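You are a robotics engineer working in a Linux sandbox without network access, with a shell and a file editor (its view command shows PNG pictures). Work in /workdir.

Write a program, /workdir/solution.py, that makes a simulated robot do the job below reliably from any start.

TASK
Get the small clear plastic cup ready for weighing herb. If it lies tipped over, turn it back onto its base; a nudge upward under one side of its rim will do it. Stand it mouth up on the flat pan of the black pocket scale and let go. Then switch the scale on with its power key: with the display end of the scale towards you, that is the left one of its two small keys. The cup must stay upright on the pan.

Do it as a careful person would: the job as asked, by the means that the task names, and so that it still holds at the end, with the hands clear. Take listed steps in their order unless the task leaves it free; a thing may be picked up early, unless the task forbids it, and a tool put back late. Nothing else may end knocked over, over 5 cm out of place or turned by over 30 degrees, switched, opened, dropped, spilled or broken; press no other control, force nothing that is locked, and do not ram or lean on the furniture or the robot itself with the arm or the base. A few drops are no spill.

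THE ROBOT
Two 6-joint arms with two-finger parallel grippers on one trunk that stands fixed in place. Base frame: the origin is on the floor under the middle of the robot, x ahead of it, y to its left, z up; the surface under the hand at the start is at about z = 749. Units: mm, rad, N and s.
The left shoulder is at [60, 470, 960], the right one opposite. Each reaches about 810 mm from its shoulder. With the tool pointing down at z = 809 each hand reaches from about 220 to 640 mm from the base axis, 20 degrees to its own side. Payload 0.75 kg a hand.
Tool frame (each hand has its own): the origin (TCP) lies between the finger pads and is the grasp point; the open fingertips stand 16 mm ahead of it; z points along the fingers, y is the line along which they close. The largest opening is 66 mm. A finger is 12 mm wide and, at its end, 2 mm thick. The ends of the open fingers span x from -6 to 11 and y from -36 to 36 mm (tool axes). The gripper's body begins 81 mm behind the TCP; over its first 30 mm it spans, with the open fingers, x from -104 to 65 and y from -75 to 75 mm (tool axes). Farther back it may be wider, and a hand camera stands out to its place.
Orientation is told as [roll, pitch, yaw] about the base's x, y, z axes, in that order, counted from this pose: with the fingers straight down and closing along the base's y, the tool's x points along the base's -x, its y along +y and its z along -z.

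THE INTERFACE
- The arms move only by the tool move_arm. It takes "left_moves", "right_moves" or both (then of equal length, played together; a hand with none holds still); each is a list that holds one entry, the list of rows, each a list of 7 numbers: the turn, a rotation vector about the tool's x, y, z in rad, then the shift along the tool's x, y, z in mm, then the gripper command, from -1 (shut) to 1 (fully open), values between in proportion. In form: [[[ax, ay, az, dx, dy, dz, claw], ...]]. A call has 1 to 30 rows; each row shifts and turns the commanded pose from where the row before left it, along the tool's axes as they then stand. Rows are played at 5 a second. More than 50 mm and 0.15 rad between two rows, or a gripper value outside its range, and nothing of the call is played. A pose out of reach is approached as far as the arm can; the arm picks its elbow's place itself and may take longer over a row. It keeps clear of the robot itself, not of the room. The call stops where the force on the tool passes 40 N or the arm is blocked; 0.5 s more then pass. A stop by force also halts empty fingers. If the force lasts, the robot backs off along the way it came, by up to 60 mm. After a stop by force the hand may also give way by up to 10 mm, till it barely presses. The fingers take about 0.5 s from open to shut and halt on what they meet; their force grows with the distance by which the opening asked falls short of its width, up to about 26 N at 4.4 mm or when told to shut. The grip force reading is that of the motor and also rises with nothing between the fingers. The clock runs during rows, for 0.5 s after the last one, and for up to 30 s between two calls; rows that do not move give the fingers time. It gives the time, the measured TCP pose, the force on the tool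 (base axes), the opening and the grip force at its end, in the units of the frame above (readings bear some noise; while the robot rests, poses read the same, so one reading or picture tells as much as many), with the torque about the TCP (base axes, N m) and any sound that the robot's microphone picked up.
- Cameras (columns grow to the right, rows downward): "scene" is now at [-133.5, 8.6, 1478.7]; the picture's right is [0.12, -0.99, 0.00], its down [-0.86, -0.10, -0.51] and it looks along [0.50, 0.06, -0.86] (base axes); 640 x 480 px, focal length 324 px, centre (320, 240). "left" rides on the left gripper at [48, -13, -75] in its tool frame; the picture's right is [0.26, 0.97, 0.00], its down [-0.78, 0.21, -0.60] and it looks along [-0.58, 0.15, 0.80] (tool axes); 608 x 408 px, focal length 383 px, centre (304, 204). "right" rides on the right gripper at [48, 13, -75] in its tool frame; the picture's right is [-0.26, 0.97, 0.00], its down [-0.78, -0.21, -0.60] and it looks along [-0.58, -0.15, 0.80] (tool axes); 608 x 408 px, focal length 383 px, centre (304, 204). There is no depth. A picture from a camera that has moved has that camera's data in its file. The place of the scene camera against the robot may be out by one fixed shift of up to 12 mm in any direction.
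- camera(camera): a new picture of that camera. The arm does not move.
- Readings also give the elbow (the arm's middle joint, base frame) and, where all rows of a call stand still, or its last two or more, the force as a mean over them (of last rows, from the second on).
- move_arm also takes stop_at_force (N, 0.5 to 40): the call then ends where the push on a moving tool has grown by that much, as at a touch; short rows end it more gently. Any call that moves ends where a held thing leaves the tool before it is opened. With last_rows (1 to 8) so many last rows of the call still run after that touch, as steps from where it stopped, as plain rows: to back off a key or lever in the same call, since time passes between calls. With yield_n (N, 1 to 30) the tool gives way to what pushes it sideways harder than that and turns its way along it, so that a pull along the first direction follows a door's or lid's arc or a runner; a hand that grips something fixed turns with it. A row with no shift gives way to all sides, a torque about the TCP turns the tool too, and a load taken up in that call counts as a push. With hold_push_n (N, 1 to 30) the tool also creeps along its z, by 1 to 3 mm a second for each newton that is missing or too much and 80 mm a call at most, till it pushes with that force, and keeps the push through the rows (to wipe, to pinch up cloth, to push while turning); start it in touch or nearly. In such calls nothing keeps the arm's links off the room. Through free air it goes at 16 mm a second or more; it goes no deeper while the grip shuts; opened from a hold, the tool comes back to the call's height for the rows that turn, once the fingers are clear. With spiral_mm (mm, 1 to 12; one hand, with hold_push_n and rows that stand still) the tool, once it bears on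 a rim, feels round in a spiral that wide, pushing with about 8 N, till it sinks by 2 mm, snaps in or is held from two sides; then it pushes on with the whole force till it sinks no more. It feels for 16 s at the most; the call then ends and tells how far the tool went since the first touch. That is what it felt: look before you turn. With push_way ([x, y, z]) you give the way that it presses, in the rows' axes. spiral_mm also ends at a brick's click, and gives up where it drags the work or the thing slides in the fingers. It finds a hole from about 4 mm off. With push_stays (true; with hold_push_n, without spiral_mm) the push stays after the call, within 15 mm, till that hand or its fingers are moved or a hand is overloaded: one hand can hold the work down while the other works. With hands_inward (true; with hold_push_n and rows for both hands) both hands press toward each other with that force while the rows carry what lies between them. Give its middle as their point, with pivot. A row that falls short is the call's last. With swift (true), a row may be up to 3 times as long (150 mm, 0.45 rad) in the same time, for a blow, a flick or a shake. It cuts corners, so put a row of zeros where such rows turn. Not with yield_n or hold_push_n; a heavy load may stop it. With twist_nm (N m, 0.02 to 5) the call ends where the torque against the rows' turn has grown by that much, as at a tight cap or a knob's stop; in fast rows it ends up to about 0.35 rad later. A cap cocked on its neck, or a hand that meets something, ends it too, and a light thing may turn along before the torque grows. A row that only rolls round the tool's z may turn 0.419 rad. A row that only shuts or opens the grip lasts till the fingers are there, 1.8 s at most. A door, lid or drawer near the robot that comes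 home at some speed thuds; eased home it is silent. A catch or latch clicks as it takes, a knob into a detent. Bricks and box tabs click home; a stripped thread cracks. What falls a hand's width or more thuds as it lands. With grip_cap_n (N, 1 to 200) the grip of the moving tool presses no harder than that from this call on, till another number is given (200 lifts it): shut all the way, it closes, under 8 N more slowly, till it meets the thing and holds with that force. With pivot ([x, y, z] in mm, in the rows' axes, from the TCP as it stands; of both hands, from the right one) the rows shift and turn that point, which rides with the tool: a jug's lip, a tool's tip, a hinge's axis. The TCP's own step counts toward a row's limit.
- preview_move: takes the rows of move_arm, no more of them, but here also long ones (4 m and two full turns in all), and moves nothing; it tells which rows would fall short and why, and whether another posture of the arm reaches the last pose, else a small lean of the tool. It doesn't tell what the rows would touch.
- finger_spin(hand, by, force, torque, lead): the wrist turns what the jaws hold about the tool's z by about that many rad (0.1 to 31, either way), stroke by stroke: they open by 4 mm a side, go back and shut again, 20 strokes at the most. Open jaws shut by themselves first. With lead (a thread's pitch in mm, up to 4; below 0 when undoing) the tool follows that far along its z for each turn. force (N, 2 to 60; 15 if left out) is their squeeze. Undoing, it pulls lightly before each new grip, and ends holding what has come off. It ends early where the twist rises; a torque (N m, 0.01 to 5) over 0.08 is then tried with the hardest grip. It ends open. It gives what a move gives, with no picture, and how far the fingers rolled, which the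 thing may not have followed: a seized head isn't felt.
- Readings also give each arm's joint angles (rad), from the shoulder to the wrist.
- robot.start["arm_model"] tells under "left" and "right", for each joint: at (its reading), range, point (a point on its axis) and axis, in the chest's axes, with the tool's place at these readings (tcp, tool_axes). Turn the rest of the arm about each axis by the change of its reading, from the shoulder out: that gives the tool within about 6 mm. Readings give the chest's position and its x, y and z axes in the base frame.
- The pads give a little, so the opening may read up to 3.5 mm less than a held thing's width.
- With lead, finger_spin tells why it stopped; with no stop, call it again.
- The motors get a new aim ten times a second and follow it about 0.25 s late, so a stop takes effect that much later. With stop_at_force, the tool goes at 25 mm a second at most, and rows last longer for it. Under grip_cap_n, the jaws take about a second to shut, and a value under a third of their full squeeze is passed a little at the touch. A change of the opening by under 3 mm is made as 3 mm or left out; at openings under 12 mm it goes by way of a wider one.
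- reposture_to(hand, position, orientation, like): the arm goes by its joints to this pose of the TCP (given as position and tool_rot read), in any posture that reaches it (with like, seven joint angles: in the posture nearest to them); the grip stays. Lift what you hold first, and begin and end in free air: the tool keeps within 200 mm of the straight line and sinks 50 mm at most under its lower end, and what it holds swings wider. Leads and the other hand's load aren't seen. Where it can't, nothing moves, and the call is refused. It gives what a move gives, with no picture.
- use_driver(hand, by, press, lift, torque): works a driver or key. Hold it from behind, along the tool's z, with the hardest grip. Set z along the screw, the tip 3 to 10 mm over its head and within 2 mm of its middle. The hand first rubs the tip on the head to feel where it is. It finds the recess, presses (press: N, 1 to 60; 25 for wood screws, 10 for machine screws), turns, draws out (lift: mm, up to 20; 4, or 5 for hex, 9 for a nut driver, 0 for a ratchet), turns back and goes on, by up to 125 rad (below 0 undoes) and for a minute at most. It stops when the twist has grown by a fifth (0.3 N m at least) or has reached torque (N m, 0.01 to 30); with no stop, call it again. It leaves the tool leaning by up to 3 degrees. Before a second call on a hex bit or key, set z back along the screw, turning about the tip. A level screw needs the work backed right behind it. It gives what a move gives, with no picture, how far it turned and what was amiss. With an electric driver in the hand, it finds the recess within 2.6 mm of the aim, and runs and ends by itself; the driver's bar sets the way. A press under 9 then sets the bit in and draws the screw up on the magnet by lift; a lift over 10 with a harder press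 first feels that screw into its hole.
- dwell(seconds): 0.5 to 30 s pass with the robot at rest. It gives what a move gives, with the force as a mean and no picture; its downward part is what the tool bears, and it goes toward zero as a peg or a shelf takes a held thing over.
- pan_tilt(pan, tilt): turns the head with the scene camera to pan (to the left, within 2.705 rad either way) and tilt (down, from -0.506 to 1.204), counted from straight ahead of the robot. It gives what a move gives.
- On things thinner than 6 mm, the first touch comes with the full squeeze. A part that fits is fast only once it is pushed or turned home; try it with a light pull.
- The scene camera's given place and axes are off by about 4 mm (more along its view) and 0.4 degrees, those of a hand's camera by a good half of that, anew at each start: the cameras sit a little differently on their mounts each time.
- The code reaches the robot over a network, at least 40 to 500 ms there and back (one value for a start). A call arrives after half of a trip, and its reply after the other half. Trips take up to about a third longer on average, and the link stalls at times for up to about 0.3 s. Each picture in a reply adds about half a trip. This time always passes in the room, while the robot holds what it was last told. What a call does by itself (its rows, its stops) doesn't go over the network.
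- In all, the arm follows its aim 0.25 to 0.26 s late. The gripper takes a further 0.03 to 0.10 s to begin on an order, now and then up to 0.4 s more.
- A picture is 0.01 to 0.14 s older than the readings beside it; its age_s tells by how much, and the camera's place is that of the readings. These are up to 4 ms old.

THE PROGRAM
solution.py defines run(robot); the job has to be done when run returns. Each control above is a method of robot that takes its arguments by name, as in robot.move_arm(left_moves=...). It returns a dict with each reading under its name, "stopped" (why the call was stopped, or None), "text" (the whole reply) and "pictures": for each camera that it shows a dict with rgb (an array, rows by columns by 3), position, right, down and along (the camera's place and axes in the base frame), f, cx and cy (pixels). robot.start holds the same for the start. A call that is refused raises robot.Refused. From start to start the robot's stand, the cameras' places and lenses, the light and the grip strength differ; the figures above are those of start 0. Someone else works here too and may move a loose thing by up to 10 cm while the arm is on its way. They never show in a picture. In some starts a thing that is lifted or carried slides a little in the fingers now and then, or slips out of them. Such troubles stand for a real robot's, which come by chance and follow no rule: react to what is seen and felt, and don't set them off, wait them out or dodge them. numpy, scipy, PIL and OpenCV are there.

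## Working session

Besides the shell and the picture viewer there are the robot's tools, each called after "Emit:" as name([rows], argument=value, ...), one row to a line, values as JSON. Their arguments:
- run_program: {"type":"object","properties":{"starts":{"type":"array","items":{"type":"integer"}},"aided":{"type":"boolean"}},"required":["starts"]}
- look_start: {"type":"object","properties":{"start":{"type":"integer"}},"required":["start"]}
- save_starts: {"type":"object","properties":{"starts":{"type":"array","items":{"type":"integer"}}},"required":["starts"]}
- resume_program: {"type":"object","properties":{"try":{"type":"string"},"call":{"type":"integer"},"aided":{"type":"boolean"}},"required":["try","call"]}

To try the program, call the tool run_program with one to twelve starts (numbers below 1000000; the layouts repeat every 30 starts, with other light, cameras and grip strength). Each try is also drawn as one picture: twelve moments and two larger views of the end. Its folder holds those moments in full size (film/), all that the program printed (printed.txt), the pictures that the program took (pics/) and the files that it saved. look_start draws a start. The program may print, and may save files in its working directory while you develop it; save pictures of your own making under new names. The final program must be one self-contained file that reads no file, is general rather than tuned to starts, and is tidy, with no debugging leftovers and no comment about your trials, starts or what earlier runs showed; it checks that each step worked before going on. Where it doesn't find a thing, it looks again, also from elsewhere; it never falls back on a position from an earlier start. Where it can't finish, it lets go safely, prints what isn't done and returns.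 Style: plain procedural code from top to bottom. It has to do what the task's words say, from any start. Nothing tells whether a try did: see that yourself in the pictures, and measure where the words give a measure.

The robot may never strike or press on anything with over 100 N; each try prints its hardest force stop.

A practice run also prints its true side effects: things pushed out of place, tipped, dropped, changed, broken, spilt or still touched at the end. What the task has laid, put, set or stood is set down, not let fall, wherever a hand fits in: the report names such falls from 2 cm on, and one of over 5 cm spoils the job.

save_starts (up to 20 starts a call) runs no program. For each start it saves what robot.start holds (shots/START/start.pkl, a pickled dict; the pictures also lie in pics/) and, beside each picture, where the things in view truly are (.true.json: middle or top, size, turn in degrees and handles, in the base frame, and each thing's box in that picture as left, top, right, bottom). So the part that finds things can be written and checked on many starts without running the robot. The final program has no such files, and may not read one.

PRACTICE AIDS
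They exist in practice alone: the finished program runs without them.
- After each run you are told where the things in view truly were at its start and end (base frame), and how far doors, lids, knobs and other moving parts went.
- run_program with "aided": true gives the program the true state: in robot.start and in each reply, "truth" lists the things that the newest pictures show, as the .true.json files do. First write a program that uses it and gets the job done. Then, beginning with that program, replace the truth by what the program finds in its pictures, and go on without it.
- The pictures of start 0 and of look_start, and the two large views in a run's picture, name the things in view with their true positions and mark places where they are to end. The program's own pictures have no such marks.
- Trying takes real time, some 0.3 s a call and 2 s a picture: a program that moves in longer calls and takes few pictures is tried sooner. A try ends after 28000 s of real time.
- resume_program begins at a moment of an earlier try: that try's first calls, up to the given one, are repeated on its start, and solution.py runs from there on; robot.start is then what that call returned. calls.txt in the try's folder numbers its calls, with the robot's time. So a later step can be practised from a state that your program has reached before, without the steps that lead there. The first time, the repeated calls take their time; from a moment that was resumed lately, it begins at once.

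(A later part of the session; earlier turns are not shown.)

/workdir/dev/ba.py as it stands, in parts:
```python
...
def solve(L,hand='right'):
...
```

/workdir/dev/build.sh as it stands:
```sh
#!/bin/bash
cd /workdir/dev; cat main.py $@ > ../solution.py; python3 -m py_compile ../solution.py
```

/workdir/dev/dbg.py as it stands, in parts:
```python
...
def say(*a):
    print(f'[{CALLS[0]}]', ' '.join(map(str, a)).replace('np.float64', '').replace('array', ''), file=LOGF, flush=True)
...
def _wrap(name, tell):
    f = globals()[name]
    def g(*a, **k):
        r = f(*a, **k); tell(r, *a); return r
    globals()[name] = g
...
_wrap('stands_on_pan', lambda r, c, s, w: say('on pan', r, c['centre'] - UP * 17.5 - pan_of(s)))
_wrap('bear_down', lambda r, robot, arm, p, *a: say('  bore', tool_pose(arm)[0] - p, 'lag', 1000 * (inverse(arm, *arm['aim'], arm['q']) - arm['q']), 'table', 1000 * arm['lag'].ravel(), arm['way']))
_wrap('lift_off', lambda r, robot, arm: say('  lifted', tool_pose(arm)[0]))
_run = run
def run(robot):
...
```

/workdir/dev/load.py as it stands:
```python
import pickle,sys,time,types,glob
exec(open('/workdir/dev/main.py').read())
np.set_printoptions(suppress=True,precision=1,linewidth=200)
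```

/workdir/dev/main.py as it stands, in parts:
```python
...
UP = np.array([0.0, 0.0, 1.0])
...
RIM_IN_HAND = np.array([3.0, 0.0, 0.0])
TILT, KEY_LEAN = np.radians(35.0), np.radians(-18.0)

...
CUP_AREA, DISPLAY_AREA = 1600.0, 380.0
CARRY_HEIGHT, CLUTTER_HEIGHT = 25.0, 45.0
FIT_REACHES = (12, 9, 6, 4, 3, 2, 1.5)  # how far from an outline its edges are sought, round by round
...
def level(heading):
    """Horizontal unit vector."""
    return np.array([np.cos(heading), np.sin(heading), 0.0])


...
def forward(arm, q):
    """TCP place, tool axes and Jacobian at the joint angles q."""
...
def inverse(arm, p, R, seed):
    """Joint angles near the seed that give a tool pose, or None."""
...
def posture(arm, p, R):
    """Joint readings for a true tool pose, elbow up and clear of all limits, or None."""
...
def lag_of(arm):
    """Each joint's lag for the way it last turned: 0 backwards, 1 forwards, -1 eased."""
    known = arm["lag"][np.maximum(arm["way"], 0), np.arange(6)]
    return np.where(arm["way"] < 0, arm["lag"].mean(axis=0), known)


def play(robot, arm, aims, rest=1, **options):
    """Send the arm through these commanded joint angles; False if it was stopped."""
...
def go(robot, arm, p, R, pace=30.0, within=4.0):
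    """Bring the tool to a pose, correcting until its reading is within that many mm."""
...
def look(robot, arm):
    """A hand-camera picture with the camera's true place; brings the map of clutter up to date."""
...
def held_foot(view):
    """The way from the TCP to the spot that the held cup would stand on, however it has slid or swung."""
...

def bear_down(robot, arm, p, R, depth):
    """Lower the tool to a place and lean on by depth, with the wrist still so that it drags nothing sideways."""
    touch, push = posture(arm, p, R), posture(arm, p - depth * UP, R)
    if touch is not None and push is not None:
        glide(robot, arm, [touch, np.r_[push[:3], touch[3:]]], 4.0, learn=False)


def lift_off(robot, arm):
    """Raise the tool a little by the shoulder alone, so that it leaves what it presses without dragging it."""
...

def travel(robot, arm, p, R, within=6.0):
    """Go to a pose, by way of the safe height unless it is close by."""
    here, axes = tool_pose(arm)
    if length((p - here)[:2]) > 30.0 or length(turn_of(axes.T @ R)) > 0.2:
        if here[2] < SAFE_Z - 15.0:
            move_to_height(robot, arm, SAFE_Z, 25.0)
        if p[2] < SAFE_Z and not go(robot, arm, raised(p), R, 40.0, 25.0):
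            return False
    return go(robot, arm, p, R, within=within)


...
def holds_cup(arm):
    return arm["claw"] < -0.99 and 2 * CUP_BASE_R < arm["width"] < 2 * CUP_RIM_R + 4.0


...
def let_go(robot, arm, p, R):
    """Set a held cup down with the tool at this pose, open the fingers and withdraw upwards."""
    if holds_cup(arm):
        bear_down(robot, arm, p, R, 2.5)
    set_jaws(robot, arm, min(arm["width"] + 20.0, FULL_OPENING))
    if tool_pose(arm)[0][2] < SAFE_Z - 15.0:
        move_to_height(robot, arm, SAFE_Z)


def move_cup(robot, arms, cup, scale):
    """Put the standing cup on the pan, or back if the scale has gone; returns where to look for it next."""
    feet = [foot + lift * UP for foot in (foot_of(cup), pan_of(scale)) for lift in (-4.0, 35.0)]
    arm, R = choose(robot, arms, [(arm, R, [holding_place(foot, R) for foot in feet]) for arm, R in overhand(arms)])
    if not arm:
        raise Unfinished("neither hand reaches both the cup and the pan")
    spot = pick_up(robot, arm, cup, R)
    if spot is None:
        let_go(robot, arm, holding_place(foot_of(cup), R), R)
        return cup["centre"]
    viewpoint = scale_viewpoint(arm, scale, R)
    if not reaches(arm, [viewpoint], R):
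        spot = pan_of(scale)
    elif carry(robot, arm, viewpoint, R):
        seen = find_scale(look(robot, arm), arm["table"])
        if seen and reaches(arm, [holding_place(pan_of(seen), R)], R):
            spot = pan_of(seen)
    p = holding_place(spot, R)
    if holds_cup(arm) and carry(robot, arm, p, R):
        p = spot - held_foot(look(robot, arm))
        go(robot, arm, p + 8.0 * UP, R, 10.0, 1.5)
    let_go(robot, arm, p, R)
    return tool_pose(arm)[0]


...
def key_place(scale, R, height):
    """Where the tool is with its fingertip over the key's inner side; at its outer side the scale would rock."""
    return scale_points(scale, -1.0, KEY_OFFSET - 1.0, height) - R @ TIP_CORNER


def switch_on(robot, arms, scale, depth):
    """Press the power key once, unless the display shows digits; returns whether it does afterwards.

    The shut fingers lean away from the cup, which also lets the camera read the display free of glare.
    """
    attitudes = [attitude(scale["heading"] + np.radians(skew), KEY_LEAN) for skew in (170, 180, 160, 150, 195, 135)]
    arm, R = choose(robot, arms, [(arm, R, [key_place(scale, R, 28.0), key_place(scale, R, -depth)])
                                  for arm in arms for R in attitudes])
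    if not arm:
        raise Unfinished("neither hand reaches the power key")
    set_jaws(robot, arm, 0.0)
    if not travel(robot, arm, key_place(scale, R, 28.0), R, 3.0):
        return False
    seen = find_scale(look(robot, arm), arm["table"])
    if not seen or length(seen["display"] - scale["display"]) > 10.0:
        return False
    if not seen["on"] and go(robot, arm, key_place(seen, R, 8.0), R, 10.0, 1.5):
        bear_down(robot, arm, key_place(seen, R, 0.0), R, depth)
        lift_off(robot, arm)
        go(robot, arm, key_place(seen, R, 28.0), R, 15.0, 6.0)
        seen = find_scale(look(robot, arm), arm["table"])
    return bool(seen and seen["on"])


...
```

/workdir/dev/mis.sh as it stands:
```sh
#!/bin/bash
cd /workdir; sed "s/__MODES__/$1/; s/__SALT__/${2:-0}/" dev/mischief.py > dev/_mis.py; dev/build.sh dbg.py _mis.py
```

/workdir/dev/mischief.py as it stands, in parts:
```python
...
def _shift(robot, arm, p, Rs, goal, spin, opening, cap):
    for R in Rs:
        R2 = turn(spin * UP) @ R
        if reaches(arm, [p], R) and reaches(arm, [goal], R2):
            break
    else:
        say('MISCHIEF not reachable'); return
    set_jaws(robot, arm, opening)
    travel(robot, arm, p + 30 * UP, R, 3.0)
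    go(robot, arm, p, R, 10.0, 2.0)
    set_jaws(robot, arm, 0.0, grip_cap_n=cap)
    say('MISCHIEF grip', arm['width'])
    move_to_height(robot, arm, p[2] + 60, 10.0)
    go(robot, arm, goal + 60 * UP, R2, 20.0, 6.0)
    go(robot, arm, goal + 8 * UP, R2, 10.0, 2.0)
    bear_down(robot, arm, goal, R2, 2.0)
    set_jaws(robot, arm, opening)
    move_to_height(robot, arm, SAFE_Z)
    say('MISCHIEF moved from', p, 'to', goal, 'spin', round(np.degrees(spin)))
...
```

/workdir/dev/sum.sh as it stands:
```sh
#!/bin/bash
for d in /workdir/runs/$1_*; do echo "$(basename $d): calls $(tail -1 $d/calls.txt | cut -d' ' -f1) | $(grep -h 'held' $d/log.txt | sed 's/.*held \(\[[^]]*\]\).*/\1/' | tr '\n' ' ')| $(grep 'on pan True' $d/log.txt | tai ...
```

Emit:
run_program(starts=[51], aided=true)

```text
start 51: the program ran to its end; ended at 15 s after 19 calls; force stops 0; side effects: none; picture: runs/035_start51/film.png
truly, at the start (base frame, mm): weighing cup middle [413.0, 14.0, 767.0], turned -158.0 degrees; scale pan top [442.0, -100.0, 763.0], turned -90.0 degrees; scale power key middle [406.0, -82.0, 761.0], slid to -0.0 (shut 0.0, open 1.0); dial middle [400.0, 110.0, 797.0], turned to -0.0 degrees (shut 0.0, open 355.0); kitchen timer middle [400.0, 110.0, 766.0], turned -90.0 degrees; scale tare key middle [406.0, -118.0, 761.0], slid to -0.0 (shut 0.0, open 1.0); tea bag middle [560.0, 245.0, 753.0]; pocket scale middle [430.0, -100.0, 756.0], turned -90.0 degrees; spare plastic liner sheet middle [615.0, 71.0, 749.0], its own corners [[505.0, 156.0, 749.0], [505.0, -14.0, 749.0], [725.0, -14.0, 750.0], [725.0, 156.0, 749.0]], 100% lying open; tea bag middle [650.0, 235.0, 753.0]; sponge middle [565.0, 455.0, 765.0]; wooden pestle middle [663.0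, -323.0, 766.0], turned 16.0 degrees; open filter bag middle [750.0, 295.0, 784.0]; filling beaker middle [750.0, 295.0, 772.0], turned -90.0 degrees; cereal bowl middle [735.0, 425.0, 779.0], turned -90.0 degrees; wooden mortar middle [646.0, -524.0, 805.0], turned -90.0 degrees
truly, at the end (base frame, mm): weighing cup middle [413.0, 14.0, 767.0], turned -158.0 degrees; scale pan top [442.0, -100.0, 763.0], turned -90.0 degrees; scale tare key middle [406.0, -118.0, 761.0], slid to -0.0 (shut 0.0, open 1.0); pocket scale middle [430.0, -100.0, 756.0], turned -90.0 degrees; dial middle [400.0, 110.0, 797.0], turned to -0.0 degrees (shut 0.0, open 355.0); kitchen timer middle [400.0, 110.0, 766.0], turned -90.0 degrees; tea bag middle [560.0, 245.0, 753.0]; spare plastic liner sheet middle [615.0, 71.0, 749.0], its own corners [[505.0, 156.0, 749.0], [505.0, -14.0, 749.0], [725.0, -14.0, 750.0], [725.0, 156.0, 749.0]], 100% lying open; tea bag middle [650.0, 235.0, 753.0]; sponge middle [565.0, 455.0, 765.0]; wooden pestle middle [663.0, -323.0, 766.0], turned 16.0 degrees; sealed sachet middle [766.0, -130.0, 797.0], turned -94.0 degrees; sealed sachet middle [766.0, -134.0, 797.0], turned -94.0 degrees; sealed sachet middle [765.0, -146.0, 797.0], turned -94.0 degrees; sealed sachet middle [770.0, -61.0, 797.0], turned -94.0 degrees; sealed sachet middle [763.0, -163.0, 797.0], turned -94.0 degrees
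truly, parts that move: scale power key slides from 0 (shut) to 1 (open) mm: -0 at the start, -0 to -0 on the way, -0 at the end; dial turns from 0 (shut) to 355 (open) degrees: -0 at the start, -0 to -0 on the way, -0 at the end; scale tare key slides from 0 (shut) to 1 (open) mm: -0 at the start, -0 to -0 on the way, -0 at the end
coarse [0. 0. 0. 0. 0. 0.] fine [-0.6 -0.4  0.1  0.1 -0.4 -0.9] pos [-0.3  0.2 -0.2] rot [-0.3  0.2 -0.3] [-0.4 -0.  -0.7 -0.5  1.  -0.3]
coarse [ 0.  7.  0.  0. -4.  0.] fine [-0.3  6.7 -1.   0.4 -3.1 -1. ] pos [-0.2 -0.  -0.4] rot [-0.2 -0.  -0.2] None
coarse [ 0. 10.  0.  1. -6.  0.] fine [ 0.5 10.5  1.3  0.4 -8.1  2.5] pos [ 0.2 -0.1  0.6] rot [-0.7  0.5  1.1] [ 0.4 11.1 -0.9  1.4 -4.8  0.6]
coarse [ 0. 19. -2.  1. -6.  2.] fine [ 0.5 20.1 -3.3  1.  -3.6  1.6] pos [0.2 0.  0.2] rot [ 1.9 -1.  -0.1] None
coarse [ 0. 21. -2. -2. -6.  5.] fine [ 0.6 20.8 -2.8 -1.5 -4.7  5.2] pos [ 0.3 -0.2 -0.3] rot [-0.1 -0.4  0.1] [ 0.5 21.1 -3.4 -1.9 -4.2  5.3]
coarse [ 0. 29. -2.  0. -4.  0.] fine [ 0.3 31.  -3.9 -0.3 -1.3  0.1] pos [0.1 0.1 0.5] rot [ 2.5 -1.1  0.5] None
coarse [ 0. 36.  0.  0. -7.  0.] fine [ 0.9 35.7  0.1 -0.8 -8.7  1.4] pos [ 0.1 -0.5 -0.2] rot [-1.6  1.6 -0.3] [ 0.4 37.2 -2.   0.3 -5.5 -0.6]
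coarse [ 0. 40. -2.  1. -7.  0.] fine [  0.5  37.9   0.8   0.7 -10.6  -0.8] pos [ 0.2 -0.2 -0.3] rot [-2.1  1.4 -2.4] None
coarse [ 0. 50. -2. -2. -7.  2.] fine [ 1.  49.7 -0.8 -3.  -8.   1.3] pos [ 0.4 -0.2  0.1] rot [ 0.6  0.6 -2.3] [ 0.8 50.5 -3.2 -3.3 -5.5  1.4]
coarse [ 0. 56. -2.  1. -7.  2.] fine [ 1.3 57.  -2.5  0.  -7.3  3.5] pos [ 0.3 -0.5  0.3] rot [ 0.2  0.8 -0.3] None
coarse [ 0. 59. -2.  0. -7.  3.] fine [ 0.9 59.4 -3.5 -1.1 -6.5  2.1] pos [-0.  -0.5 -0.3] rot [ 0.3  1.2 -2. ] [ 0.9 59.3 -3.6 -1.1 -6.   2.4]
coarse [ 0. 71. -5.  1. -2.  0.] fine [-0.  71.7 -5.9  0.3 -1.9 -0.8] pos [-0.2 -0.1  0.1] rot [ 0.5  0.5 -1. ] None
```

```bash
cd /workdir; grep -h "PRESS" runs/034_start52/log.txt runs/034_start1/log.txt | awk '$10>0.7 || $10<-0.7 || $11>0.9 || $11<-0.9 || $12==0'; grep -h "PRESS" runs/034_*/log.txt | awk '{print $5, $10, $3, $8}' | sort -n | tail -8
```

```text
[99] PRESS (6,3) -1.1 -2.7 -2.2 1.1 -3.5 -0.4 1.7 -2.0 1 6
[88] PRESS (4,2) 0.5 -1.1 0.0 1.2 -1.5 -0.1 -0.2 -0.0 0 5
[129] PRESS A 0.8 0.6 -1.4 -1.0 0.3 0.2 1.9 -1.7 1 4
[184] PRESS (4,2) 2.2 0.9 0.3 -0.9 -1.1 -0.1 0.0 0.0 0 3
1.2 -0.3 (6,3) -0.8
1.2 0.4 A 0.0
1.3 -0.3 A -2.2
1.4 -0.1 (4,2) 0.1
1.8 0.1 (4,2) -0.1
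2.0 0.0 (6,3) -0.6
2.2 -0.0 A -0.6
2.2 0.1 (6,0) 0.2
```

```bash
cd /workdir; python3 - <<'E'
s=open('dev/main.py').read()
old=s[s.index('def bear_down'):s.index('def travel')]
new='''def hover(robot, arm, p, R):
    """Come to rest just above a tool pose, on the arc along which the shoulder alone leads down to it."""
    q = posture(arm, p, R)
    if q is None:
        return False
    q = q + arm["offset"]
    q[1] += HOVER_HEIGHT / forward(arm, q)[2][2, 1]
    return go(robot, arm, *forward(arm, q)[:2], 10.0, 1.5)


def swing(robot, arm, z, lean=(0.0, 0.0, 0.0)):
    """Aim at a height by the shoulder alone, so that the other joints drag nothing; then lean on sideways."""
    aim = inverse(arm, *arm["aim"], arm["q"])
    aim = arm["q"] if aim is None else aim
    p, _, jacobian = forward(arm, arm["q"] + arm["offset"])
    change = (z - p[2]) / jacobian[2, 1]
    arm["way"][1] = change > 0
    aims = [np.r_[aim[0], arm["q"][1] + share * change + lag_of(arm)[1], aim[2:]] for share in (0.25, 0.5, 0.75, 1.0)]
    play(robot, arm, aims + [aims[-1] + np.r_[np.linalg.solve(jacobian[:3, :3], lean), 0.0, 0.0, 0.0]])


'''
s=s.replace(old,new)
s=s.replace("CARRY_HEIGHT, CLUTTER_HEIGHT = 25.0, 45.0","CARRY_HEIGHT, HOVER_HEIGHT, CLUTTER_HEIGHT = 25.0, 8.0, 45.0")
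s=s.replace('''    if holds_cup(arm):
        bear_down(robot, arm, p, R, 2.5)
''','''    if holds_cup(arm):
        hover(robot, arm, p, R)
        swing(robot, arm, p[2] - 2.5)
''')
s=s.replace('''        p = spot - held_foot(look(robot, arm))
        go(robot, arm, p + 8.0 * UP, R, 10.0, 1.5)
''','''        p = spot - held_foot(look(robot, arm))
''')
s=s.replace('''    if not seen["on"] and go(robot, arm, key_place(seen, R, 8.0), R, 10.0, 1.5):
        bear_down(robot, arm, key_place(seen, R, 0.0), R, depth)
        lift_off(robot, arm)
''','''    key = key_place(seen, R, 0.0)
    if not seen["on"] and hover(robot, arm, key, R):
        swing(robot, arm, key[2] - depth, lean=-3.0 * level(seen["heading"] + np.pi / 2))
        swing(robot, arm, key[2] + HOVER_HEIGHT)
''')
s=s.replace('''    The shut fingers lean away from the cup, which also lets the camera read the display free of glare.
''','''    The shut fingers slant away from the cup, which also lets the camera read the display free of glare.
    They push a little towards the display, as any push towards the near edge would tip the scale.
''')
s=s.replace("TILT, KEY_LEAN =","TILT, KEY_TILT =").replace("KEY_LEAN","KEY_TILT")
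open('dev/main.py','w').write(s)
d=open('dev/dbg.py').read()
d=d[:d.index("_wrap('bear_down'")]+'''_SW = {}
def _swing(r, robot, arm, z, *a):
    p, _, J = forward(arm, arm['q'] + arm['offset'])
    if z < p[2] + 1 and arm['way'][1] == 1:
        _SW['down'] = p; say('  landed', 'key' if arm['width'] < 10 else 'cup', p - _SW['goal'])
    else:
        say('  release', (p - _SW['down'] - J[:3, 1] * (p - _SW['down'])[2] / J[2, 1])[:2])
_wrap('swing', _swing)
_wrap('hover', lambda r, robot, arm, p, R: _SW.update(goal=p))
'''+d[d.index("_run = run"):]
open('dev/dbg.py','w').write(d)
m=open('dev/mischief.py').read()
m=m.replace("""    go(robot, arm, goal + 8 * UP, R2, 10.0, 2.0)
    bear_down(robot, arm, goal, R2, 2.0)
""","""    hover(robot, arm, goal, R2)
    swing(robot, arm, goal[2] - 2.0)
""")
open('dev/mischief.py','w').write(m)
E
awk 'length>120' dev/main.py; dev/mis.sh "['scale']"
```

```text
(no output)
```

Emit:
run_program(starts=[53,60,61,62,63], aided=true)

```text
start 53: the program ran to its end; ended at 146 s after 91 calls; force stops 0; side effects: none; picture: runs/036_start53/film.png
truly, at the start (base frame, mm): weighing cup middle [413.0, 15.0, 767.0], turned -158.0 degrees; scale pan top [443.0, -100.0, 763.0], turned -90.0 degrees; scale power key middle [406.0, -82.0, 761.0], slid to -0.0 (shut 0.0, open 1.0); dial middle [400.0, 110.0, 797.0], turned to -0.0 degrees (shut 0.0, open 355.0); kitchen timer middle [400.0, 110.0, 766.0], turned -90.0 degrees; scale tare key middle [406.0, -118.0, 761.0], slid to -0.0 (shut 0.0, open 1.0); pocket scale middle [430.0, -100.0, 756.0], turned -90.0 degrees; tea bag middle [560.0, 245.0, 753.0]; spare plastic liner sheet middle [615.0, 71.0, 749.0], its own corners [[505.0, 156.0, 749.0],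 [505.0, -14.0, 749.0], [725.0, -13.0, 750.0], [725.0, 156.0, 749.0]], 100% lying open
truly, at the end (base frame, mm): weighing cup middle [431.0, -102.0, 781.0], turned -111.0 degrees; scale pan top [432.0, -103.0, 763.0], turned -83.0 degrees; scale power key middle [394.0, -90.0, 761.0], slid to -0.0 (shut 0.0, open 1.0); dial middle [400.0, 110.0, 797.0], turned to -0.0 degrees (shut 0.0, open 355.0); scale tare key middle [398.0, -125.0, 761.0], slid to -0.0 (shut 0.0, open 1.0); kitchen timer middle [400.0, 110.0, 766.0], turned -90.0 degrees; pocket scale middle [420.0, -105.0, 756.0], turned -83.0 degrees; tea bag middle [560.0, 245.0, 753.0]; sponge middle [565.0, 455.0, 765.0]; wooden pestle middle [663.0, -323.0, 766.0], turned 16.0 degrees; tea bag middle [650.0, 235.0, 753.0]
truly, parts that move: scale power key slides from 0 (shut) to 1 (open) mm: -0 at the start, -0 to 1 on the way, -0 at the end; dial turns from 0 (shut) to 355 (open) degrees: -0 at the start, -0 to -0 on the way, -0 at the end; scale tare key slides from 0 (shut) to 1 (open) mm: -0 at the start, -0 to -0 on the way, -0 at the end
The cup stands on the pan and the scale is on.

start 60: the program ran to its end; ended at 146 s after 96 calls; force stops 0; side effects: scale was pushed out of place; picture: runs/036_start60/film.png
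truly, at the start (base frame, mm): weighing cup middle [363.0, 64.0, 767.0], turned -158.0 degrees; scale pan top [392.0, -50.0, 763.0], turned -90.0 degrees; scale power key middle [356.0, -32.0, 761.0], slid to -0.0 (shut 0.0, open 1.0); dial middle [350.0, 160.0, 797.0], turned to -0.0 degrees (shut 0.0, open 355.0); kitchen timer middle [350.0, 160.0, 766.0], turned -90.0 degrees; scale tare key middle [356.0, -68.0, 761.0], slid to -0.0 (shut 0.0, open 1.0); pocket scale middle [380.0, -50.0, 756.0], turned -90.0 degrees; spare plastic liner sheet middle [565.0, 121.0, 749.0], its own corners [[455.0, 206.0, 749.0], [455.0, 36.0, 749.0], [675.0, 36.0, 750.0], [675.0, 206.0, 749.0]], 100% lying open; tea bag middle [510.0, 295.0, 753.0]; tea bag middle [600.0, 285.0, 753.0]; wooden pestle middle [613.0, -273.0, 766.0], turned 16.0 degrees
truly, at the end (base frame, mm): weighing cup middle [340.0, -11.0, 781.0], turned -120.0 degrees; scale pan top [340.0, -11.0, 763.0], turned -91.0 degrees; dial middle [350.0, 160.0, 797.0], turned to -0.0 degrees (shut 0.0, open 355.0); kitchen timer middle [350.0, 160.0, 766.0], turned -90.0 degrees; tea bag middle [510.0, 295.0, 753.0]; sponge middle [515.0, 505.0, 765.0]; wooden mortar middle [596.0, -474.0, 805.0], turned -90.0 degrees; tea bag middle [600.0, 285.0, 753.0]; pocket scale middle [328.0, -11.0, 756.0], turned -91.0 degrees; wooden pestle middle [613.0, -273.0, 766.0], turned 16.0 degrees; spare plastic liner sheet middle [565.0, 121.0, 749.0], its own corners [[455.0, 206.0, 749.0], [455.0, 36.0, 749.0], [675.0, 36.0, 750.0], [675.0, 206.0, 749.0]], 100% lying open
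truly, parts that move: scale power key slides from 0 (shut) to 1 (open) mm: -0 at the start, -0 to 1 on the way, -0 at the end; dial turns from 0 (shut) to 355 (open) degrees: -0 at the start, -0 to -0 on the way, -0 at the end; scale tare key slides from 0 (shut) to 1 (open) mm: -0 at the start, -0 to -0 on the way, -0 at the end
The cup stands on the pan and the scale is on.

start 61: the program ran to its end; ended at 169 s after 110 calls; force stops 0; side effects: scale was pushed out of place; picture: runs/036_start61/film.png
truly, at the start (base frame, mm): weighing cup middle [463.0, 65.0, 767.0], turned -158.0 degrees; scale pan top [493.0, -50.0, 763.0], turned -90.0 degrees; scale power key middle [456.0, -32.0, 761.0], slid to -0.0 (shut 0.0, open 1.0); dial middle [450.0, 160.0, 797.0], turned to -0.0 degrees (shut 0.0, open 355.0); kitchen timer middle [450.0, 160.0, 766.0], turned -90.0 degrees; scale tare key middle [456.0, -68.0, 761.0], slid to -0.0 (shut 0.0, open 1.0); pocket scale middle [480.0, -50.0, 756.0], turned -90.0 degrees; tea bag middle [610.0, 295.0, 753.0]; spare plastic liner sheet middle [665.0, 121.0, 749.0], its own corners [[555.0, 206.0, 749.0], [555.0, 36.0, 749.0], [775.0, 37.0, 750.0], [775.0, 206.0, 749.0]], 100% lying open; tea bag middle [700.0, 285.0, 753.0]; sponge middle [615.0, 505.0, 765.0]
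truly, at the end (base frame, mm): weighing cup middle [511.0, -109.0, 781.0], turned -119.0 degrees; scale pan top [512.0, -111.0, 763.0], turned -83.0 degrees; scale power key middle [473.0, -98.0, 761.0], slid to -0.0 (shut 0.0, open 1.0); dial middle [450.0, 160.0, 797.0], turned to -0.0 degrees (shut 0.0, open 355.0); kitchen timer middle [450.0, 160.0, 766.0], turned -90.0 degrees; pocket scale middle [499.0, -113.0, 756.0], turned -83.0 degrees; tea bag middle [610.0, 295.0, 753.0]
truly, parts that move: scale power key slides from 0 (shut) to 1 (open) mm: -0 at the start, -0 to 1 on the way, -0 at the end; dial turns from 0 (shut) to 355 (open) degrees: -0 at the start, -0 to -0 on the way, -0 at the end; scale tare key slides from 0 (shut) to 1 (open) mm: -0 at the start, -0 to -0 on the way, -0 at the end
The cup stands on the pan and the scale is on.

start 62: the program ran to its end; ended at 166 s after 114 calls; force stops 0; side effects: scale was pushed out of place; picture: runs/036_start62/film.png
truly, at the start (base frame, mm): weighing cup middle [363.0, 14.0, 767.0], turned -158.0 degrees; scale pan top [392.0, -100.0, 763.0], turned -90.0 degrees; dial middle [350.0, 110.0, 797.0], turned to -0.0 degrees (shut 0.0, open 355.0); kitchen timer middle [350.0, 110.0, 766.0], turned -90.0 degrees; wooden pestle middle [613.0, -323.0, 766.0], turned 16.0 degrees; pocket scale middle [380.0, -100.0, 756.0], turned -90.0 degrees; tea bag middle [510.0, 245.0, 753.0]; wooden mortar middle [596.0, -524.0, 805.0], turned -90.0 degrees; spare plastic liner sheet middle [565.0, 71.0, 749.0], its own corners [[455.0, 156.0, 749.0], [455.0, -14.0, 749.0], [675.0, -14.0, 750.0], [675.0, 156.0, 749.0]], 100% lying open; sealed sachet middle [715.0,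 -185.0, 796.0], turned -94.0 degrees; sealed sachet middle [714.0, -181.0, 797.0], turned -94.0 degrees; sealed sachet middle [716.0, -177.0, 796.0], turned -94.0 degrees; sealed sachet middle [713.0, -163.0, 797.0], turned -94.0 degrees; sealed sachet middle [716.0, -173.0, 797.0], turned -94.0 degrees; sealed sachet middle [716.0, -168.0, 797.0], turned -94.0 degrees; sealed sachet middle [714.0, -159.0, 796.0], turned -94.0 degrees
truly, at the end (base frame, mm): weighing cup middle [387.0, -188.0, 781.0], turned -109.0 degrees; scale pan top [386.0, -188.0, 763.0], turned -105.0 degrees; scale power key middle [355.0, -161.0, 761.0], slid to -0.0 (shut 0.0, open 1.0); scale tare key middle [346.0, -196.0, 761.0], slid to -0.0 (shut 0.0, open 1.0); pocket scale middle [374.0, -185.0, 756.0], turned -105.0 degrees; dial middle [350.0, 110.0, 797.0], turned to -0.0 degrees (shut 0.0, open 355.0); kitchen timer middle [350.0, 110.0, 766.0], turned -90.0 degrees; tea bag middle [510.0, 245.0, 753.0]; sponge middle [515.0, 455.0, 765.0]; wooden pestle middle [613.0, -323.0, 766.0], turned 16.0 degrees; tea bag middle [600.0, 235.0, 753.0]; wooden mortar middle [596.0, -524.0, 805.0], turned -90.0 degrees
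truly, parts that move: dial turns from 0 (shut) to 355 (open) degrees: -0 at the start, -0 to -0 on the way, -0 at the end; scale power key slides from 0 (shut) to 1 (open) mm: -0 at the start, -0 to 1 on the way, -0 at the end; scale tare key slides from 0 (shut) to 1 (open) mm: -0 at the start, -0 to -0 on the way, -0 at the end
The cup stands on the pan and the scale is on.

start 63: the program ran to its end; ended at 151 s after 97 calls; force stops 0; side effects: scale was pushed out of place; picture: runs/036_start63/film.png
truly, at the start (base frame, mm): weighing cup middle [413.0, 14.0, 767.0], turned -158.0 degrees; scale pan top [442.0, -100.0, 763.0], turned -90.0 degrees; scale power key middle [406.0, -82.0, 761.0], slid to -0.0 (shut 0.0, open 1.0); dial middle [400.0, 110.0, 797.0], turned to -0.0 degrees (shut 0.0, open 355.0); kitchen timer middle [400.0, 110.0, 766.0], turned -90.0 degrees; scale tare key middle [406.0, -118.0, 761.0], slid to -0.0 (shut 0.0, open 1.0); pocket scale middle [430.0, -100.0, 756.0], turned -90.0 degrees; tea bag middle [560.0, 245.0, 753.0]; spare plastic liner sheet middle [615.0, 71.0, 749.0], its own corners [[505.0, 156.0, 749.0], [505.0, -14.0, 749.0], [725.0, -14.0, 750.0], [725.0, 156.0, 749.0]], 100% lying open; tea bag middle [650.0, 235.0, 753.0]; wooden pestle middle [663.0, -323.0, 766.0], turned 16.0 degrees
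truly, at the end (base frame, mm): weighing cup middle [411.0, -142.0, 781.0], turned -115.0 degrees; scale pan top [409.0, -145.0, 763.0], turned -96.0 degrees; scale power key middle [374.0, -123.0, 761.0], slid to -0.0 (shut 0.0, open 1.0); scale tare key middle [371.0, -159.0, 761.0], slid to -0.0 (shut 0.0, open 1.0); dial middle [400.0, 110.0, 797.0], turned to -0.0 degrees (shut 0.0, open 355.0); pocket scale middle [396.0, -144.0, 756.0], turned -96.0 degrees; kitchen timer middle [400.0, 110.0, 766.0], turned -90.0 degrees; tea bag middle [560.0, 245.0, 753.0]; sponge middle [565.0, 455.0, 765.0]
truly, parts that move: scale power key slides from 0 (shut) to 1 (open) mm: -0 at the start, -0 to 1 on the way, -0 at the end; dial turns from 0 (shut) to 355 (open) degrees: -0 at the start, -0 to -0 on the way, -0 at the end; scale tare key slides from 0 (shut) to 1 (open) mm: -0 at the start, -0 to -0 on the way, -0 at the end
The cup stands on the pan and the scale is on.
```

```bash
cd /workdir; sed -i 's/"MISCHIEF|STOP|MOVED|FAILED|None|left"/"MISCHIEF (moved|dropped|not)|STOP|MOVED|FAILED|None|left"/' dev/sum.sh; dev/sum.sh 036 | cut -c1-150; grep -hE "landed|release" runs/036_*/log.txt | tr -s ' ' | tr '\n' ';'
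```

```text
036_start53: calls 91 | [31] STOP stopped in row 4 (right hand): the held thing left the tool; the commanded pose is now the measured one time_s: 51.0
[22]   scale None true ([430.0, -100.0, 756.0], 0, -90.0)
[31] STOP stopped in row 4 (right hand): the held thing left the tool; the commanded pose is now the measured one time_s: 51.0 | left_position: [297.7
[31]   GO FAILED [397.8 -45.3 827.4] [-0.6  0.5 -1.3]
[37] MISCHIEF moved from [428.8 -96.8 767.4] to [397.8 -45.3 767.4] spin -1
[42] MOVED pocket scale [430.0, -100.0, 756.0] [420.0, -104.0, 756.0] -83.0
036_start60: calls 96 | [-0.9  0.2 -0.5] [ 3.4  0.2 -3.5] |  [ 0.3 -1.5  0.9] | The cup stands on the pan and the scale is on. 
[23]   scale None true ([380.0, -50.0, 756.0], 0, -90.0)
[37] MISCHIEF moved from [375.5 -37.9 769.1] to [321.9  -1.9 769.1] spin -2
[42] MOVED pocket scale [380.0, -50.0, 756.0] [328.0, -10.0, 756.0] -90.0
[53]   scale None true ([328.0, -10.0, 756.0], 0, -90.0)
036_start61: calls 110 | [ 3.6  0.  -1. ] [ 1.7 -0.3  0.6] |  [-0.1  1.1  1.5] | The cup stands on the pan and the scale is on. 
[21]   scale None true ([480.0, -50.0, 756.0], 0, -90.0)
[40] MISCHIEF moved from [483.1 -55.7 770.2] to [ 500.6 -120.3  770.2] spin 7
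[45] MOVED pocket scale [480.0, -50.0, 756.0] [499.0, -113.0, 756.0] -83.0
[51]   scale None true ([499.0, -113.0, 756.0], 0, -83.0)
[62]   scale None true ([499.0, -113.0, 756.0], 0, -83.0)
[68]   cup None true ([379.0, 61.0, 766.0], 0, -119.0)
[68] picked None 57.0
[72]   cup None true ([379.0, 61.0, 766.0], 0, -119.0)
[75]   scale None true ([499.0, -113.0, 756.0], 0, -83.0)
036_start62: calls 114 | [ 2.2 -0.   0.2] [2.  0.1 0.8] |  [ 1.1 -1.5  1.2] | The cup stands on the pan and the scale is on. 
[22]   scale None true ([380.0, -100.0, 756.0], 0, -90.0)
[37] MISCHIEF moved from [367.3 -91.7 771.8] to [ 362.6 -177.4  771.8] spin -15
[44] MOVED pocket scale [380.0, -100.0, 756.0] [374.0, -185.0, 756.0] -105.0
[55]   scale None true ([374.0, -185.0, 756.0], 0, -105.0)
[69]   scale None true ([374.0, -185.0, 756.0], 0, -105.0)
036_start63: calls 97 | [0.2 0.2 0.8] [0.6 0.2 0.3] |  [1.9 1.3 0.4] | The cup stands on the pan and the scale is on. 
[22]   scale None true ([430.0, -100.0, 756.0], 0, -90.0)
[36] MISCHIEF moved from [437.2 -90.  772.5] to [ 406.3 -137.4  772.5] spin -6
[41] MOVED pocket scale [430.0, -100.0, 756.0] [396.0, -143.0, 756.0] -96.0
[47]   scale None true ([396.0, -143.0, 756.0], 0, -96.0)
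[56]   scale None true ([396.0, -143.0, 756.0], 0, -96.0)
[35] landed key [-0.7 -0.2 -1.1];[52] landed cup [ 0.6 2.2 -0.4];[72] landed cup [-1.6 -1.3 -1.9];[83] landed key [-0. -0.7 -1.7];[84] release [ 0.3 -2.3];[35] landed cup [0.5 0.4 0.3];[58] landed cup [1.3 1.3 2.3];[77] landed cup [-0.1 -1.2 -2.1];[88] landed key [-0.2 -1.8 -2.2];[89] release [ 0.1 -3. ];[38] landed cup [ 0.8 -0.1 -0.3];[57] landed cup [ 0.6 -1.5 -1.6];[91] landed cup [ 0. 1.1 -1.3];[102] landed key [-0.9 0.3 -2.1];[103] release [-0.1 -3.5];[35] landed cup [-0.6 0.1 -1.3];[64] landed cup [ 1.4 -0.9 -1.1];[92] landed cup [ 0.5 -0.2 -1.7];[106] landed key [ 0.7 -0.4 -1.9];[107] release [ 0.5 -0.6];[34] landed cup [-0.9 0.8 0. ];[51] landed cup [ 1.2 0.5 -1. ];[76] landed cup [ 1. 0.5 -1.8];[89] landed key [ 0.6 -0.2 -0.7];[90] release [-1. -0.];
```

```bash
cd /workdir && cat dev/build.sh && wc -l dev/main.py && sed -n 1,330p dev/main.py
```

```text
#!/bin/bash
cd /workdir/dev; cat main.py $@ > ../solution.py; python3 -m py_compile ../solution.py
973 dev/main.py
"""Stand the weighing cup on the pocket scale and switch the scale on.

The arms' readings are some degrees and millimetres off, so every contact is
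aimed from a hand-camera picture taken close to it, and checked with another.
Units are mm, rad and s; places are in the robot's base frame.
"""
import cv2
import numpy as np
from scipy.optimize import least_squares
from scipy.spatial.transform import Rotation

UP = np.array([0.0, 0.0, 1.0])
TOOL_DOWN = np.diag([-1.0, 1.0, -1.0])
TABLE_Z = 749.0
SAFE_Z = TABLE_Z + 120.0
WORK_MIDDLE = np.array([400.0, 0.0, TABLE_Z])
PARKING = np.array([300.0, 310.0, 1020.0])

# The arm: which readings are real joints, how far each trails its command when it
# turns backwards / forwards, and how far its zero and its readings may be out.
JOINTS = [0, 1, 3, 4, 5, 6]
JOINT_LAG = 1e-3 * np.array([[-3, -31, -3, -1, -10, -4], [3, 9, 13, 4, -4, 3]])
OFFSET_SPREAD = np.radians([1.2, 1.2, 1.2, 3.0, 3.0, 3.0])
JOINT_PLAY = np.radians([0.07, 0.07, 0.07, 0.15, 0.15, 0.15])

# The hand, in tool axes; a finger's y counts from its pad.
FULL_OPENING = 66.0
TIP_CORNER = np.array([8.6, 0.0, 16.0])
FINGER_EDGES = np.array([[(8.6, 1.8, 16), (18.2, 21.6, -30)], [(-1.3, 0, 16), (-17.1, 4.4, -30)],
                         [(8.6, 0, 16), (-1.3, 0, 16)]])
FINGER_WEDGE = np.array([(8.6, 0, 16), (8.6, 1.8, 16), (-1.3, 0, 16), (-1.3, 1.8, 16),
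                         (19.5, 4.5, -36), (19.5, 24.2, -36), (-26, 6.5, -56), (-26, 28, -56)])
FINGER_ROOT = np.array([(19.5, 4.5, -36), (19.5, 27, -36), (26.5, 5, -45), (26.5, 28, -45),
                        (26.5, 6, -62), (26.5, 28, -62), (-10, 6, -62), (-10, 28, -62)])
LOW_PARTS = (((0, 33, -3), 14.0), ((0, -33, -3), 14.0), ((-104, 0, -85), 30.0))  # middle, radius
RIM_IN_HAND = np.array([3.0, 0.0, 0.0])
TILT, KEY_TILT = np.radians(35.0), np.radians(-18.0)

# The things. Offsets on the scale count from the middle of its display.
CUP_BASE_R, CUP_RIM_R, CUP_HEIGHT = 14.8, 21.0, 35.0
CUP_SLANT = np.arctan2(CUP_RIM_R - CUP_BASE_R, CUP_HEIGHT)
UPRIGHT = 0.8  # least upward part of a standing cup's axis
KEY_Z, PAN_Z = 13.0, 14.0
KEY_OFFSET, PAN_OFFSET = 18.0, 36.5
CUP_AREA, DISPLAY_AREA = 1600.0, 380.0
CARRY_HEIGHT, HOVER_HEIGHT, CLUTTER_HEIGHT = 25.0, 8.0, 45.0
FIT_REACHES = (12, 9, 6, 4, 3, 2, 1.5)  # how far from an outline its edges are sought, round by round

# Views of the worktop (ahead, across, height, heading and tilt in degrees), and steps of a search.
CALIBRATION_POSES = ((-20, 10, 170, 85, 35), (20, -45, 130, 100, 25), (-60, -40, 120, 75, 30),
                     (10, 40, 125, 78, 37), (-90, -20, 150, 95, 30), (-40, -90, 140, 110, 35))
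SEARCH_STEPS = ((0, 0), (70, 0), (-70, 0), (0, -120), (0, 120), (100, -100), (100, 100),
                (-100, -100), (-100, 100), (0, -240), (0, 240), (160, 0))
STEPS = ("righting the cup", "standing it on the pan", "switching the scale on")


class Unfinished(Exception):
    """The job cannot be carried on; the message says what is left."""


# ---------------------------------------------------------------- geometry

def turn(vector):
    return Rotation.from_rotvec(vector).as_matrix()


def turn_of(matrix):
    return Rotation.from_matrix(matrix).as_rotvec()


def length(vector):
    return float(np.linalg.norm(vector))


def level(heading):
    """Horizontal unit vector."""
    return np.array([np.cos(heading), np.sin(heading), 0.0])


def heading_of(vector):
    return float(np.arctan2(vector[1], vector[0]))


def attitude(heading, tilt):
    """Tool axes with the fingers tilted from the vertical towards a heading, camera on top."""
    z = np.sin(tilt) * level(heading) - np.cos(tilt) * UP
    x = np.cos(tilt) * level(heading) + np.sin(tilt) * UP
    return np.column_stack([x, np.cross(z, x), z])


# ---------------------------------------------------------------- arm

def make_arm(robot, name):
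    """An arm's chain of joints and all that is learnt about it on the way."""
    start = robot.start
    model = start["arm_model"][name]
    chest, axes = np.array(start["chest position"]), np.array(start["chest axes"])
    joint_axes = np.array(model["axis"])[JOINTS] @ axes
    arm = {
        "name": name,
        "side": 1.0 if name == "left" else -1.0,
        "at": np.array(model["at"])[JOINTS],
        "range": np.array(model["range"])[JOINTS],
        "points": np.array(model["point"])[JOINTS] @ axes + chest,
        "axes": joint_axes / np.linalg.norm(joint_axes, axis=1, keepdims=True),
        "tcp": np.array(model["tcp"]) @ axes + chest,
        "tool": turn(turn_of((np.array(model["tool_axes"]) @ axes).T)),
        "lag": JOINT_LAG.copy(),
        "way": np.full(6, -1),
        "claw": 1.0,
        "offset": np.zeros(6),
        "table": None,
        "parked": False,
        "mount": np.zeros(3),
        "clutter": coloured_spots(make_view(start["pictures"]["scene"])),
    }
    take_reading(arm, start)
    arm["aim"] = p, R = arm["read"]
    view = make_view(start["pictures"][name])
    arm["camera"] = (R.T @ (view["eye"] - p), turn(turn_of(R.T @ view["axes"])))
    return arm


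def forward(arm, q):
    """TCP place, tool axes and Jacobian at the joint angles q."""
    R, shift, axes, points = np.eye(3), np.zeros(3), [], []
    for axis, point, angle in zip(arm["axes"], arm["points"], q - arm["at"]):
        axes.append(R @ axis)
        points.append(R @ point + shift)
        step = cv2.Rodrigues(axis * angle)[0]
        shift = shift + R @ (point - step @ point)
        R = R @ step
    p = R @ arm["tcp"] + shift
    return p, R @ arm["tool"], np.hstack([np.cross(axes, p - np.array(points)), axes]).T


def inverse(arm, p, R, seed):
    """Joint angles near the seed that give a tool pose, or None."""
    q = np.array(seed, float)
    weight = np.repeat([1.0, 200.0], 3)
    for _ in range(40):
        here, axes, jacobian = forward(arm, q)
        error = weight * np.r_[p - here, turn_of(R @ axes.T)]
        if length(error) < 0.02:
            return q
        jacobian = weight[:, None] * jacobian
        step = np.linalg.solve(jacobian.T @ jacobian + 9.0 * np.eye(6), jacobian.T @ error)
        q += step * min(1.0, 0.35 / np.abs(step).max())
    return None


def posture(arm, p, R):
    """Joint readings for a true tool pose, elbow up and clear of all limits, or None."""
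    wrist = p - length(arm["tcp"] - arm["points"][4]) * R[:, 2]
    seed = np.array([-arm["side"] * heading_of(wrist - arm["points"][1]), 0.8, 1.1, 0.0, 0.0, 0.0])
    _, straight, jacobian = forward(arm, seed)
    senses = np.sign(np.sum(jacobian[3:, 3:] * straight[:, [2, 1, 2]], axis=0))
    first, bend, last = Rotation.from_matrix(straight.T @ R).as_euler("ZYZ")
    seed[3:] = senses * ([first, bend, last] if senses[1] > 0 else [first + np.pi, -bend, last + np.pi])
    q = inverse(arm, p, R, seed)
    if q is None:
        return None
    q = (q - arm["offset"] + np.pi) % (2 * np.pi) - np.pi
    inside = np.all(q > arm["range"][:, 0] + 0.06) and np.all(q < arm["range"][:, 1] - 0.06)
    return q if inside and q[2] > 0.45 and q[4] > 0.2 and abs(q[3]) < 1.7 else None


def take_reading(arm, reply):
    """Note the tool's reading, and from it the joint angles more finely than they are told."""
    name = arm["name"]
    arm["read"] = (np.array(reply[name + "_position"], float),
                   Rotation.from_euler("xyz", reply[name + "_tool_rot"]).as_matrix() @ TOOL_DOWN)
    arm["width"] = reply[name + "_gripper_width"]
    coarse = np.array(reply[name + "_joint angles"])[JOINTS]
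    fine = inverse(arm, *arm["read"], coarse)
    arm["q"] = coarse if fine is None else fine


def tool_pose(arm):
    """Where the tool truly is."""
    return forward(arm, arm["q"] + arm["offset"])[:2]


def lag_of(arm):
    """Each joint's lag for the way it last turned: 0 backwards, 1 forwards, -1 eased."""
    known = arm["lag"][np.maximum(arm["way"], 0), np.arange(6)]
    return np.where(arm["way"] < 0, arm["lag"].mean(axis=0), known)


def play(robot, arm, aims, rest=1, **options):
    """Send the arm through these commanded joint angles; False if it was stopped."""
    rows = []
    p, R = arm["aim"]
    for q in aims:
        goal, goal_R, _ = forward(arm, q)
        spin = turn_of(R.T @ goal_R)
        parts = int(max(length(goal - p) / 48.0, length(spin) / 0.14)) + 1
        shift = (goal - p) / parts
        for _ in range(parts):
            rows.append([*(spin / parts), *(R.T @ shift), arm["claw"]])
            p, R = p + shift, R @ turn(spin / parts)
    rows += [[0.0] * 6 + [arm["claw"]]] * rest
    arm["aim"] = (p, R)
    for first in range(0, len(rows), 30):
        batch = [[float(value) for value in row] for row in rows[first:first + 30]]
        reply = robot.move_arm(**{arm["name"] + "_moves": [batch]}, **options)
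        take_reading(arm, reply)
        if reply["stopped"] or "short by" in reply["text"]:
            arm["aim"] = arm["read"]
            return False
    return True


def glide(robot, arm, postures, pace, learn=True):
    """Move through postures at pace mm a row, leading each joint by its friction lag, and learn that lag."""
    aims, q = [], arm["q"]
    for goal in postures:
        (p0, R0, _), (p1, R1, jacobian) = forward(arm, q), forward(arm, goal)
        change = goal - q
        driven = np.abs(change) * np.maximum(np.linalg.norm(jacobian[:3], axis=0), 100.0) > 0.4
        arm["way"] = np.where(driven, (change > 0).astype(int), arm["way"])
        count = int(max(length(p1 - p0) / pace, length(turn_of(R0.T @ R1)) / 0.12)) + 1
        aims += [q + change * k / count + lag_of(arm) for k in range(1, count + 1)]
        q = goal
    if not play(robot, arm, aims):
        return False
    if learn:
        seen = np.clip(aims[-1] - arm["q"], JOINT_LAG[0] - 0.03, JOINT_LAG[1] + 0.03)
        for joint in np.flatnonzero(driven):
            arm["lag"][arm["way"][joint], joint] += 0.7 * (seen[joint] - lag_of(arm)[joint])
    return True


def go(robot, arm, p, R, pace=30.0, within=4.0):
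    """Bring the tool to a pose, correcting until its reading is within that many mm."""
    goal = posture(arm, p, R)
    if goal is None:
        return False
    for _ in range(5):
        if not glide(robot, arm, [goal], pace):
            return False
        if length(tool_pose(arm)[0] - p) < within:
            break
    return length(tool_pose(arm)[0] - p) < within + 4.0


def set_jaws(robot, arm, opening, **options):
    """Work the fingers, with the joints eased to the middle of their friction so that the hand stays put."""
    claw = 2.0 * opening / FULL_OPENING - 1.0
    if claw != arm["claw"]:
        arm["claw"], arm["way"] = claw, np.full(6, -1)
        play(robot, arm, [arm["q"] + lag_of(arm)], rest=4, **options)


# ---------------------------------------------------------------- pictures

def look(robot, arm):
    """A hand-camera picture with the camera's true place; brings the map of clutter up to date."""
    view = make_view(robot.camera(camera=arm["name"])["pictures"][arm["name"]])
    R = turn(turn_of(view["axes"] @ arm["camera"][1].T))
    q = inverse(arm, view["eye"] - R @ arm["camera"][0], R, arm["q"])
    view["q"], view["width"] = arm["q"] if q is None else q, arm["width"]
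    view = placed(arm, view, arm["offset"])
    view["free"] = finger_mask(view)
    view["smooth"] = blurred(view["grey"], 0.8)
    view["dark"] = 1.6 * np.percentile(view["grey"][view["free"] > 0], 30) + 12.0
    unseen = [spot for spot in arm["clutter"] if sample(view["free"], project(view, spot[None]))[0] < 0.5]
    arm["clutter"] = np.vstack([*unseen, coloured_spots(view)])
    return view


def make_view(picture):
    rgb = np.asarray(picture["rgb"])[..., :3].astype(np.float32)
    return {
        "rgb": rgb,
        "grey": rgb.mean(axis=2),
        "eye": np.array(picture["position"], float),
        "axes": np.column_stack([picture["right"], picture["down"], picture["along"]]),
        "f": picture["f"],
        "centre": np.array([picture["cx"], picture["cy"]]) - 0.5,
        "free": np.ones(rgb.shape[:2], np.float32),
    }


def placed(arm, view, offset):
    """The view with the camera where it truly is, given the joints' zero offsets."""
    p, R, _ = forward(arm, view["q"] + offset)
    return dict(view, p=p, R=R, eye=p + R @ (arm["camera"][0] + arm["mount"]), axes=R @ arm["camera"][1])


def project(view, points):
    local = (points - view["eye"]) @ view["axes"]
    return view["f"] * local[..., :2] / np.maximum(local[..., 2:], 1.0) + view["centre"]


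def on_level(view, pixels, z):
    """Where the rays through these pixels meet the height z."""
    flat = (np.asarray(pixels, float) - view["centre"]) / view["f"]
    rays = np.concatenate([flat, np.ones_like(flat[..., :1])], axis=-1) @ view["axes"].T
    return view["eye"] + rays * (z - view["eye"][2]) / np.minimum(rays[..., 2:], -0.05)


def sample(image, pixels):
    grid = np.asarray(pixels, np.float32)
    table = grid.reshape(-1, grid.shape[-2], 2)
    return cv2.remap(image, table, None, cv2.INTER_LINEAR).reshape(grid.shape[:-1] + image.shape[2:])


def blurred(image, sigma):
    return cv2.GaussianBlur(image, (0, 0), sigma)


def finger_points(shape, width, side):
    return (shape + [0.0, width / 2, 0.0]) * [1.0, side, 1.0]


def finger_mask(view):
    """1 where the picture shows the room, 0 on the fingers and at its border."""
    free = np.zeros(view["grey"].shape, np.uint8)
    free[1:-1, 1:-1] = 1
    for side in (-1, 1):
        for part in (FINGER_WEDGE, FINGER_ROOT):
            pixels = project(view, view["p"] + finger_points(part, view["width"], side) @ view["R"].T)
            cv2.fillConvexPoly(free, cv2.convexHull(pixels.round().astype(np.int32)), 0)
    return cv2.erode(free, np.ones((7, 7), np.uint8)).astype(np.float32)


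def coloured_spots(view):
    """Spots within reach, 5 mm apart, that strongly coloured things take up."""
    rgb = blurred(view["rgb"], 1.5)
```

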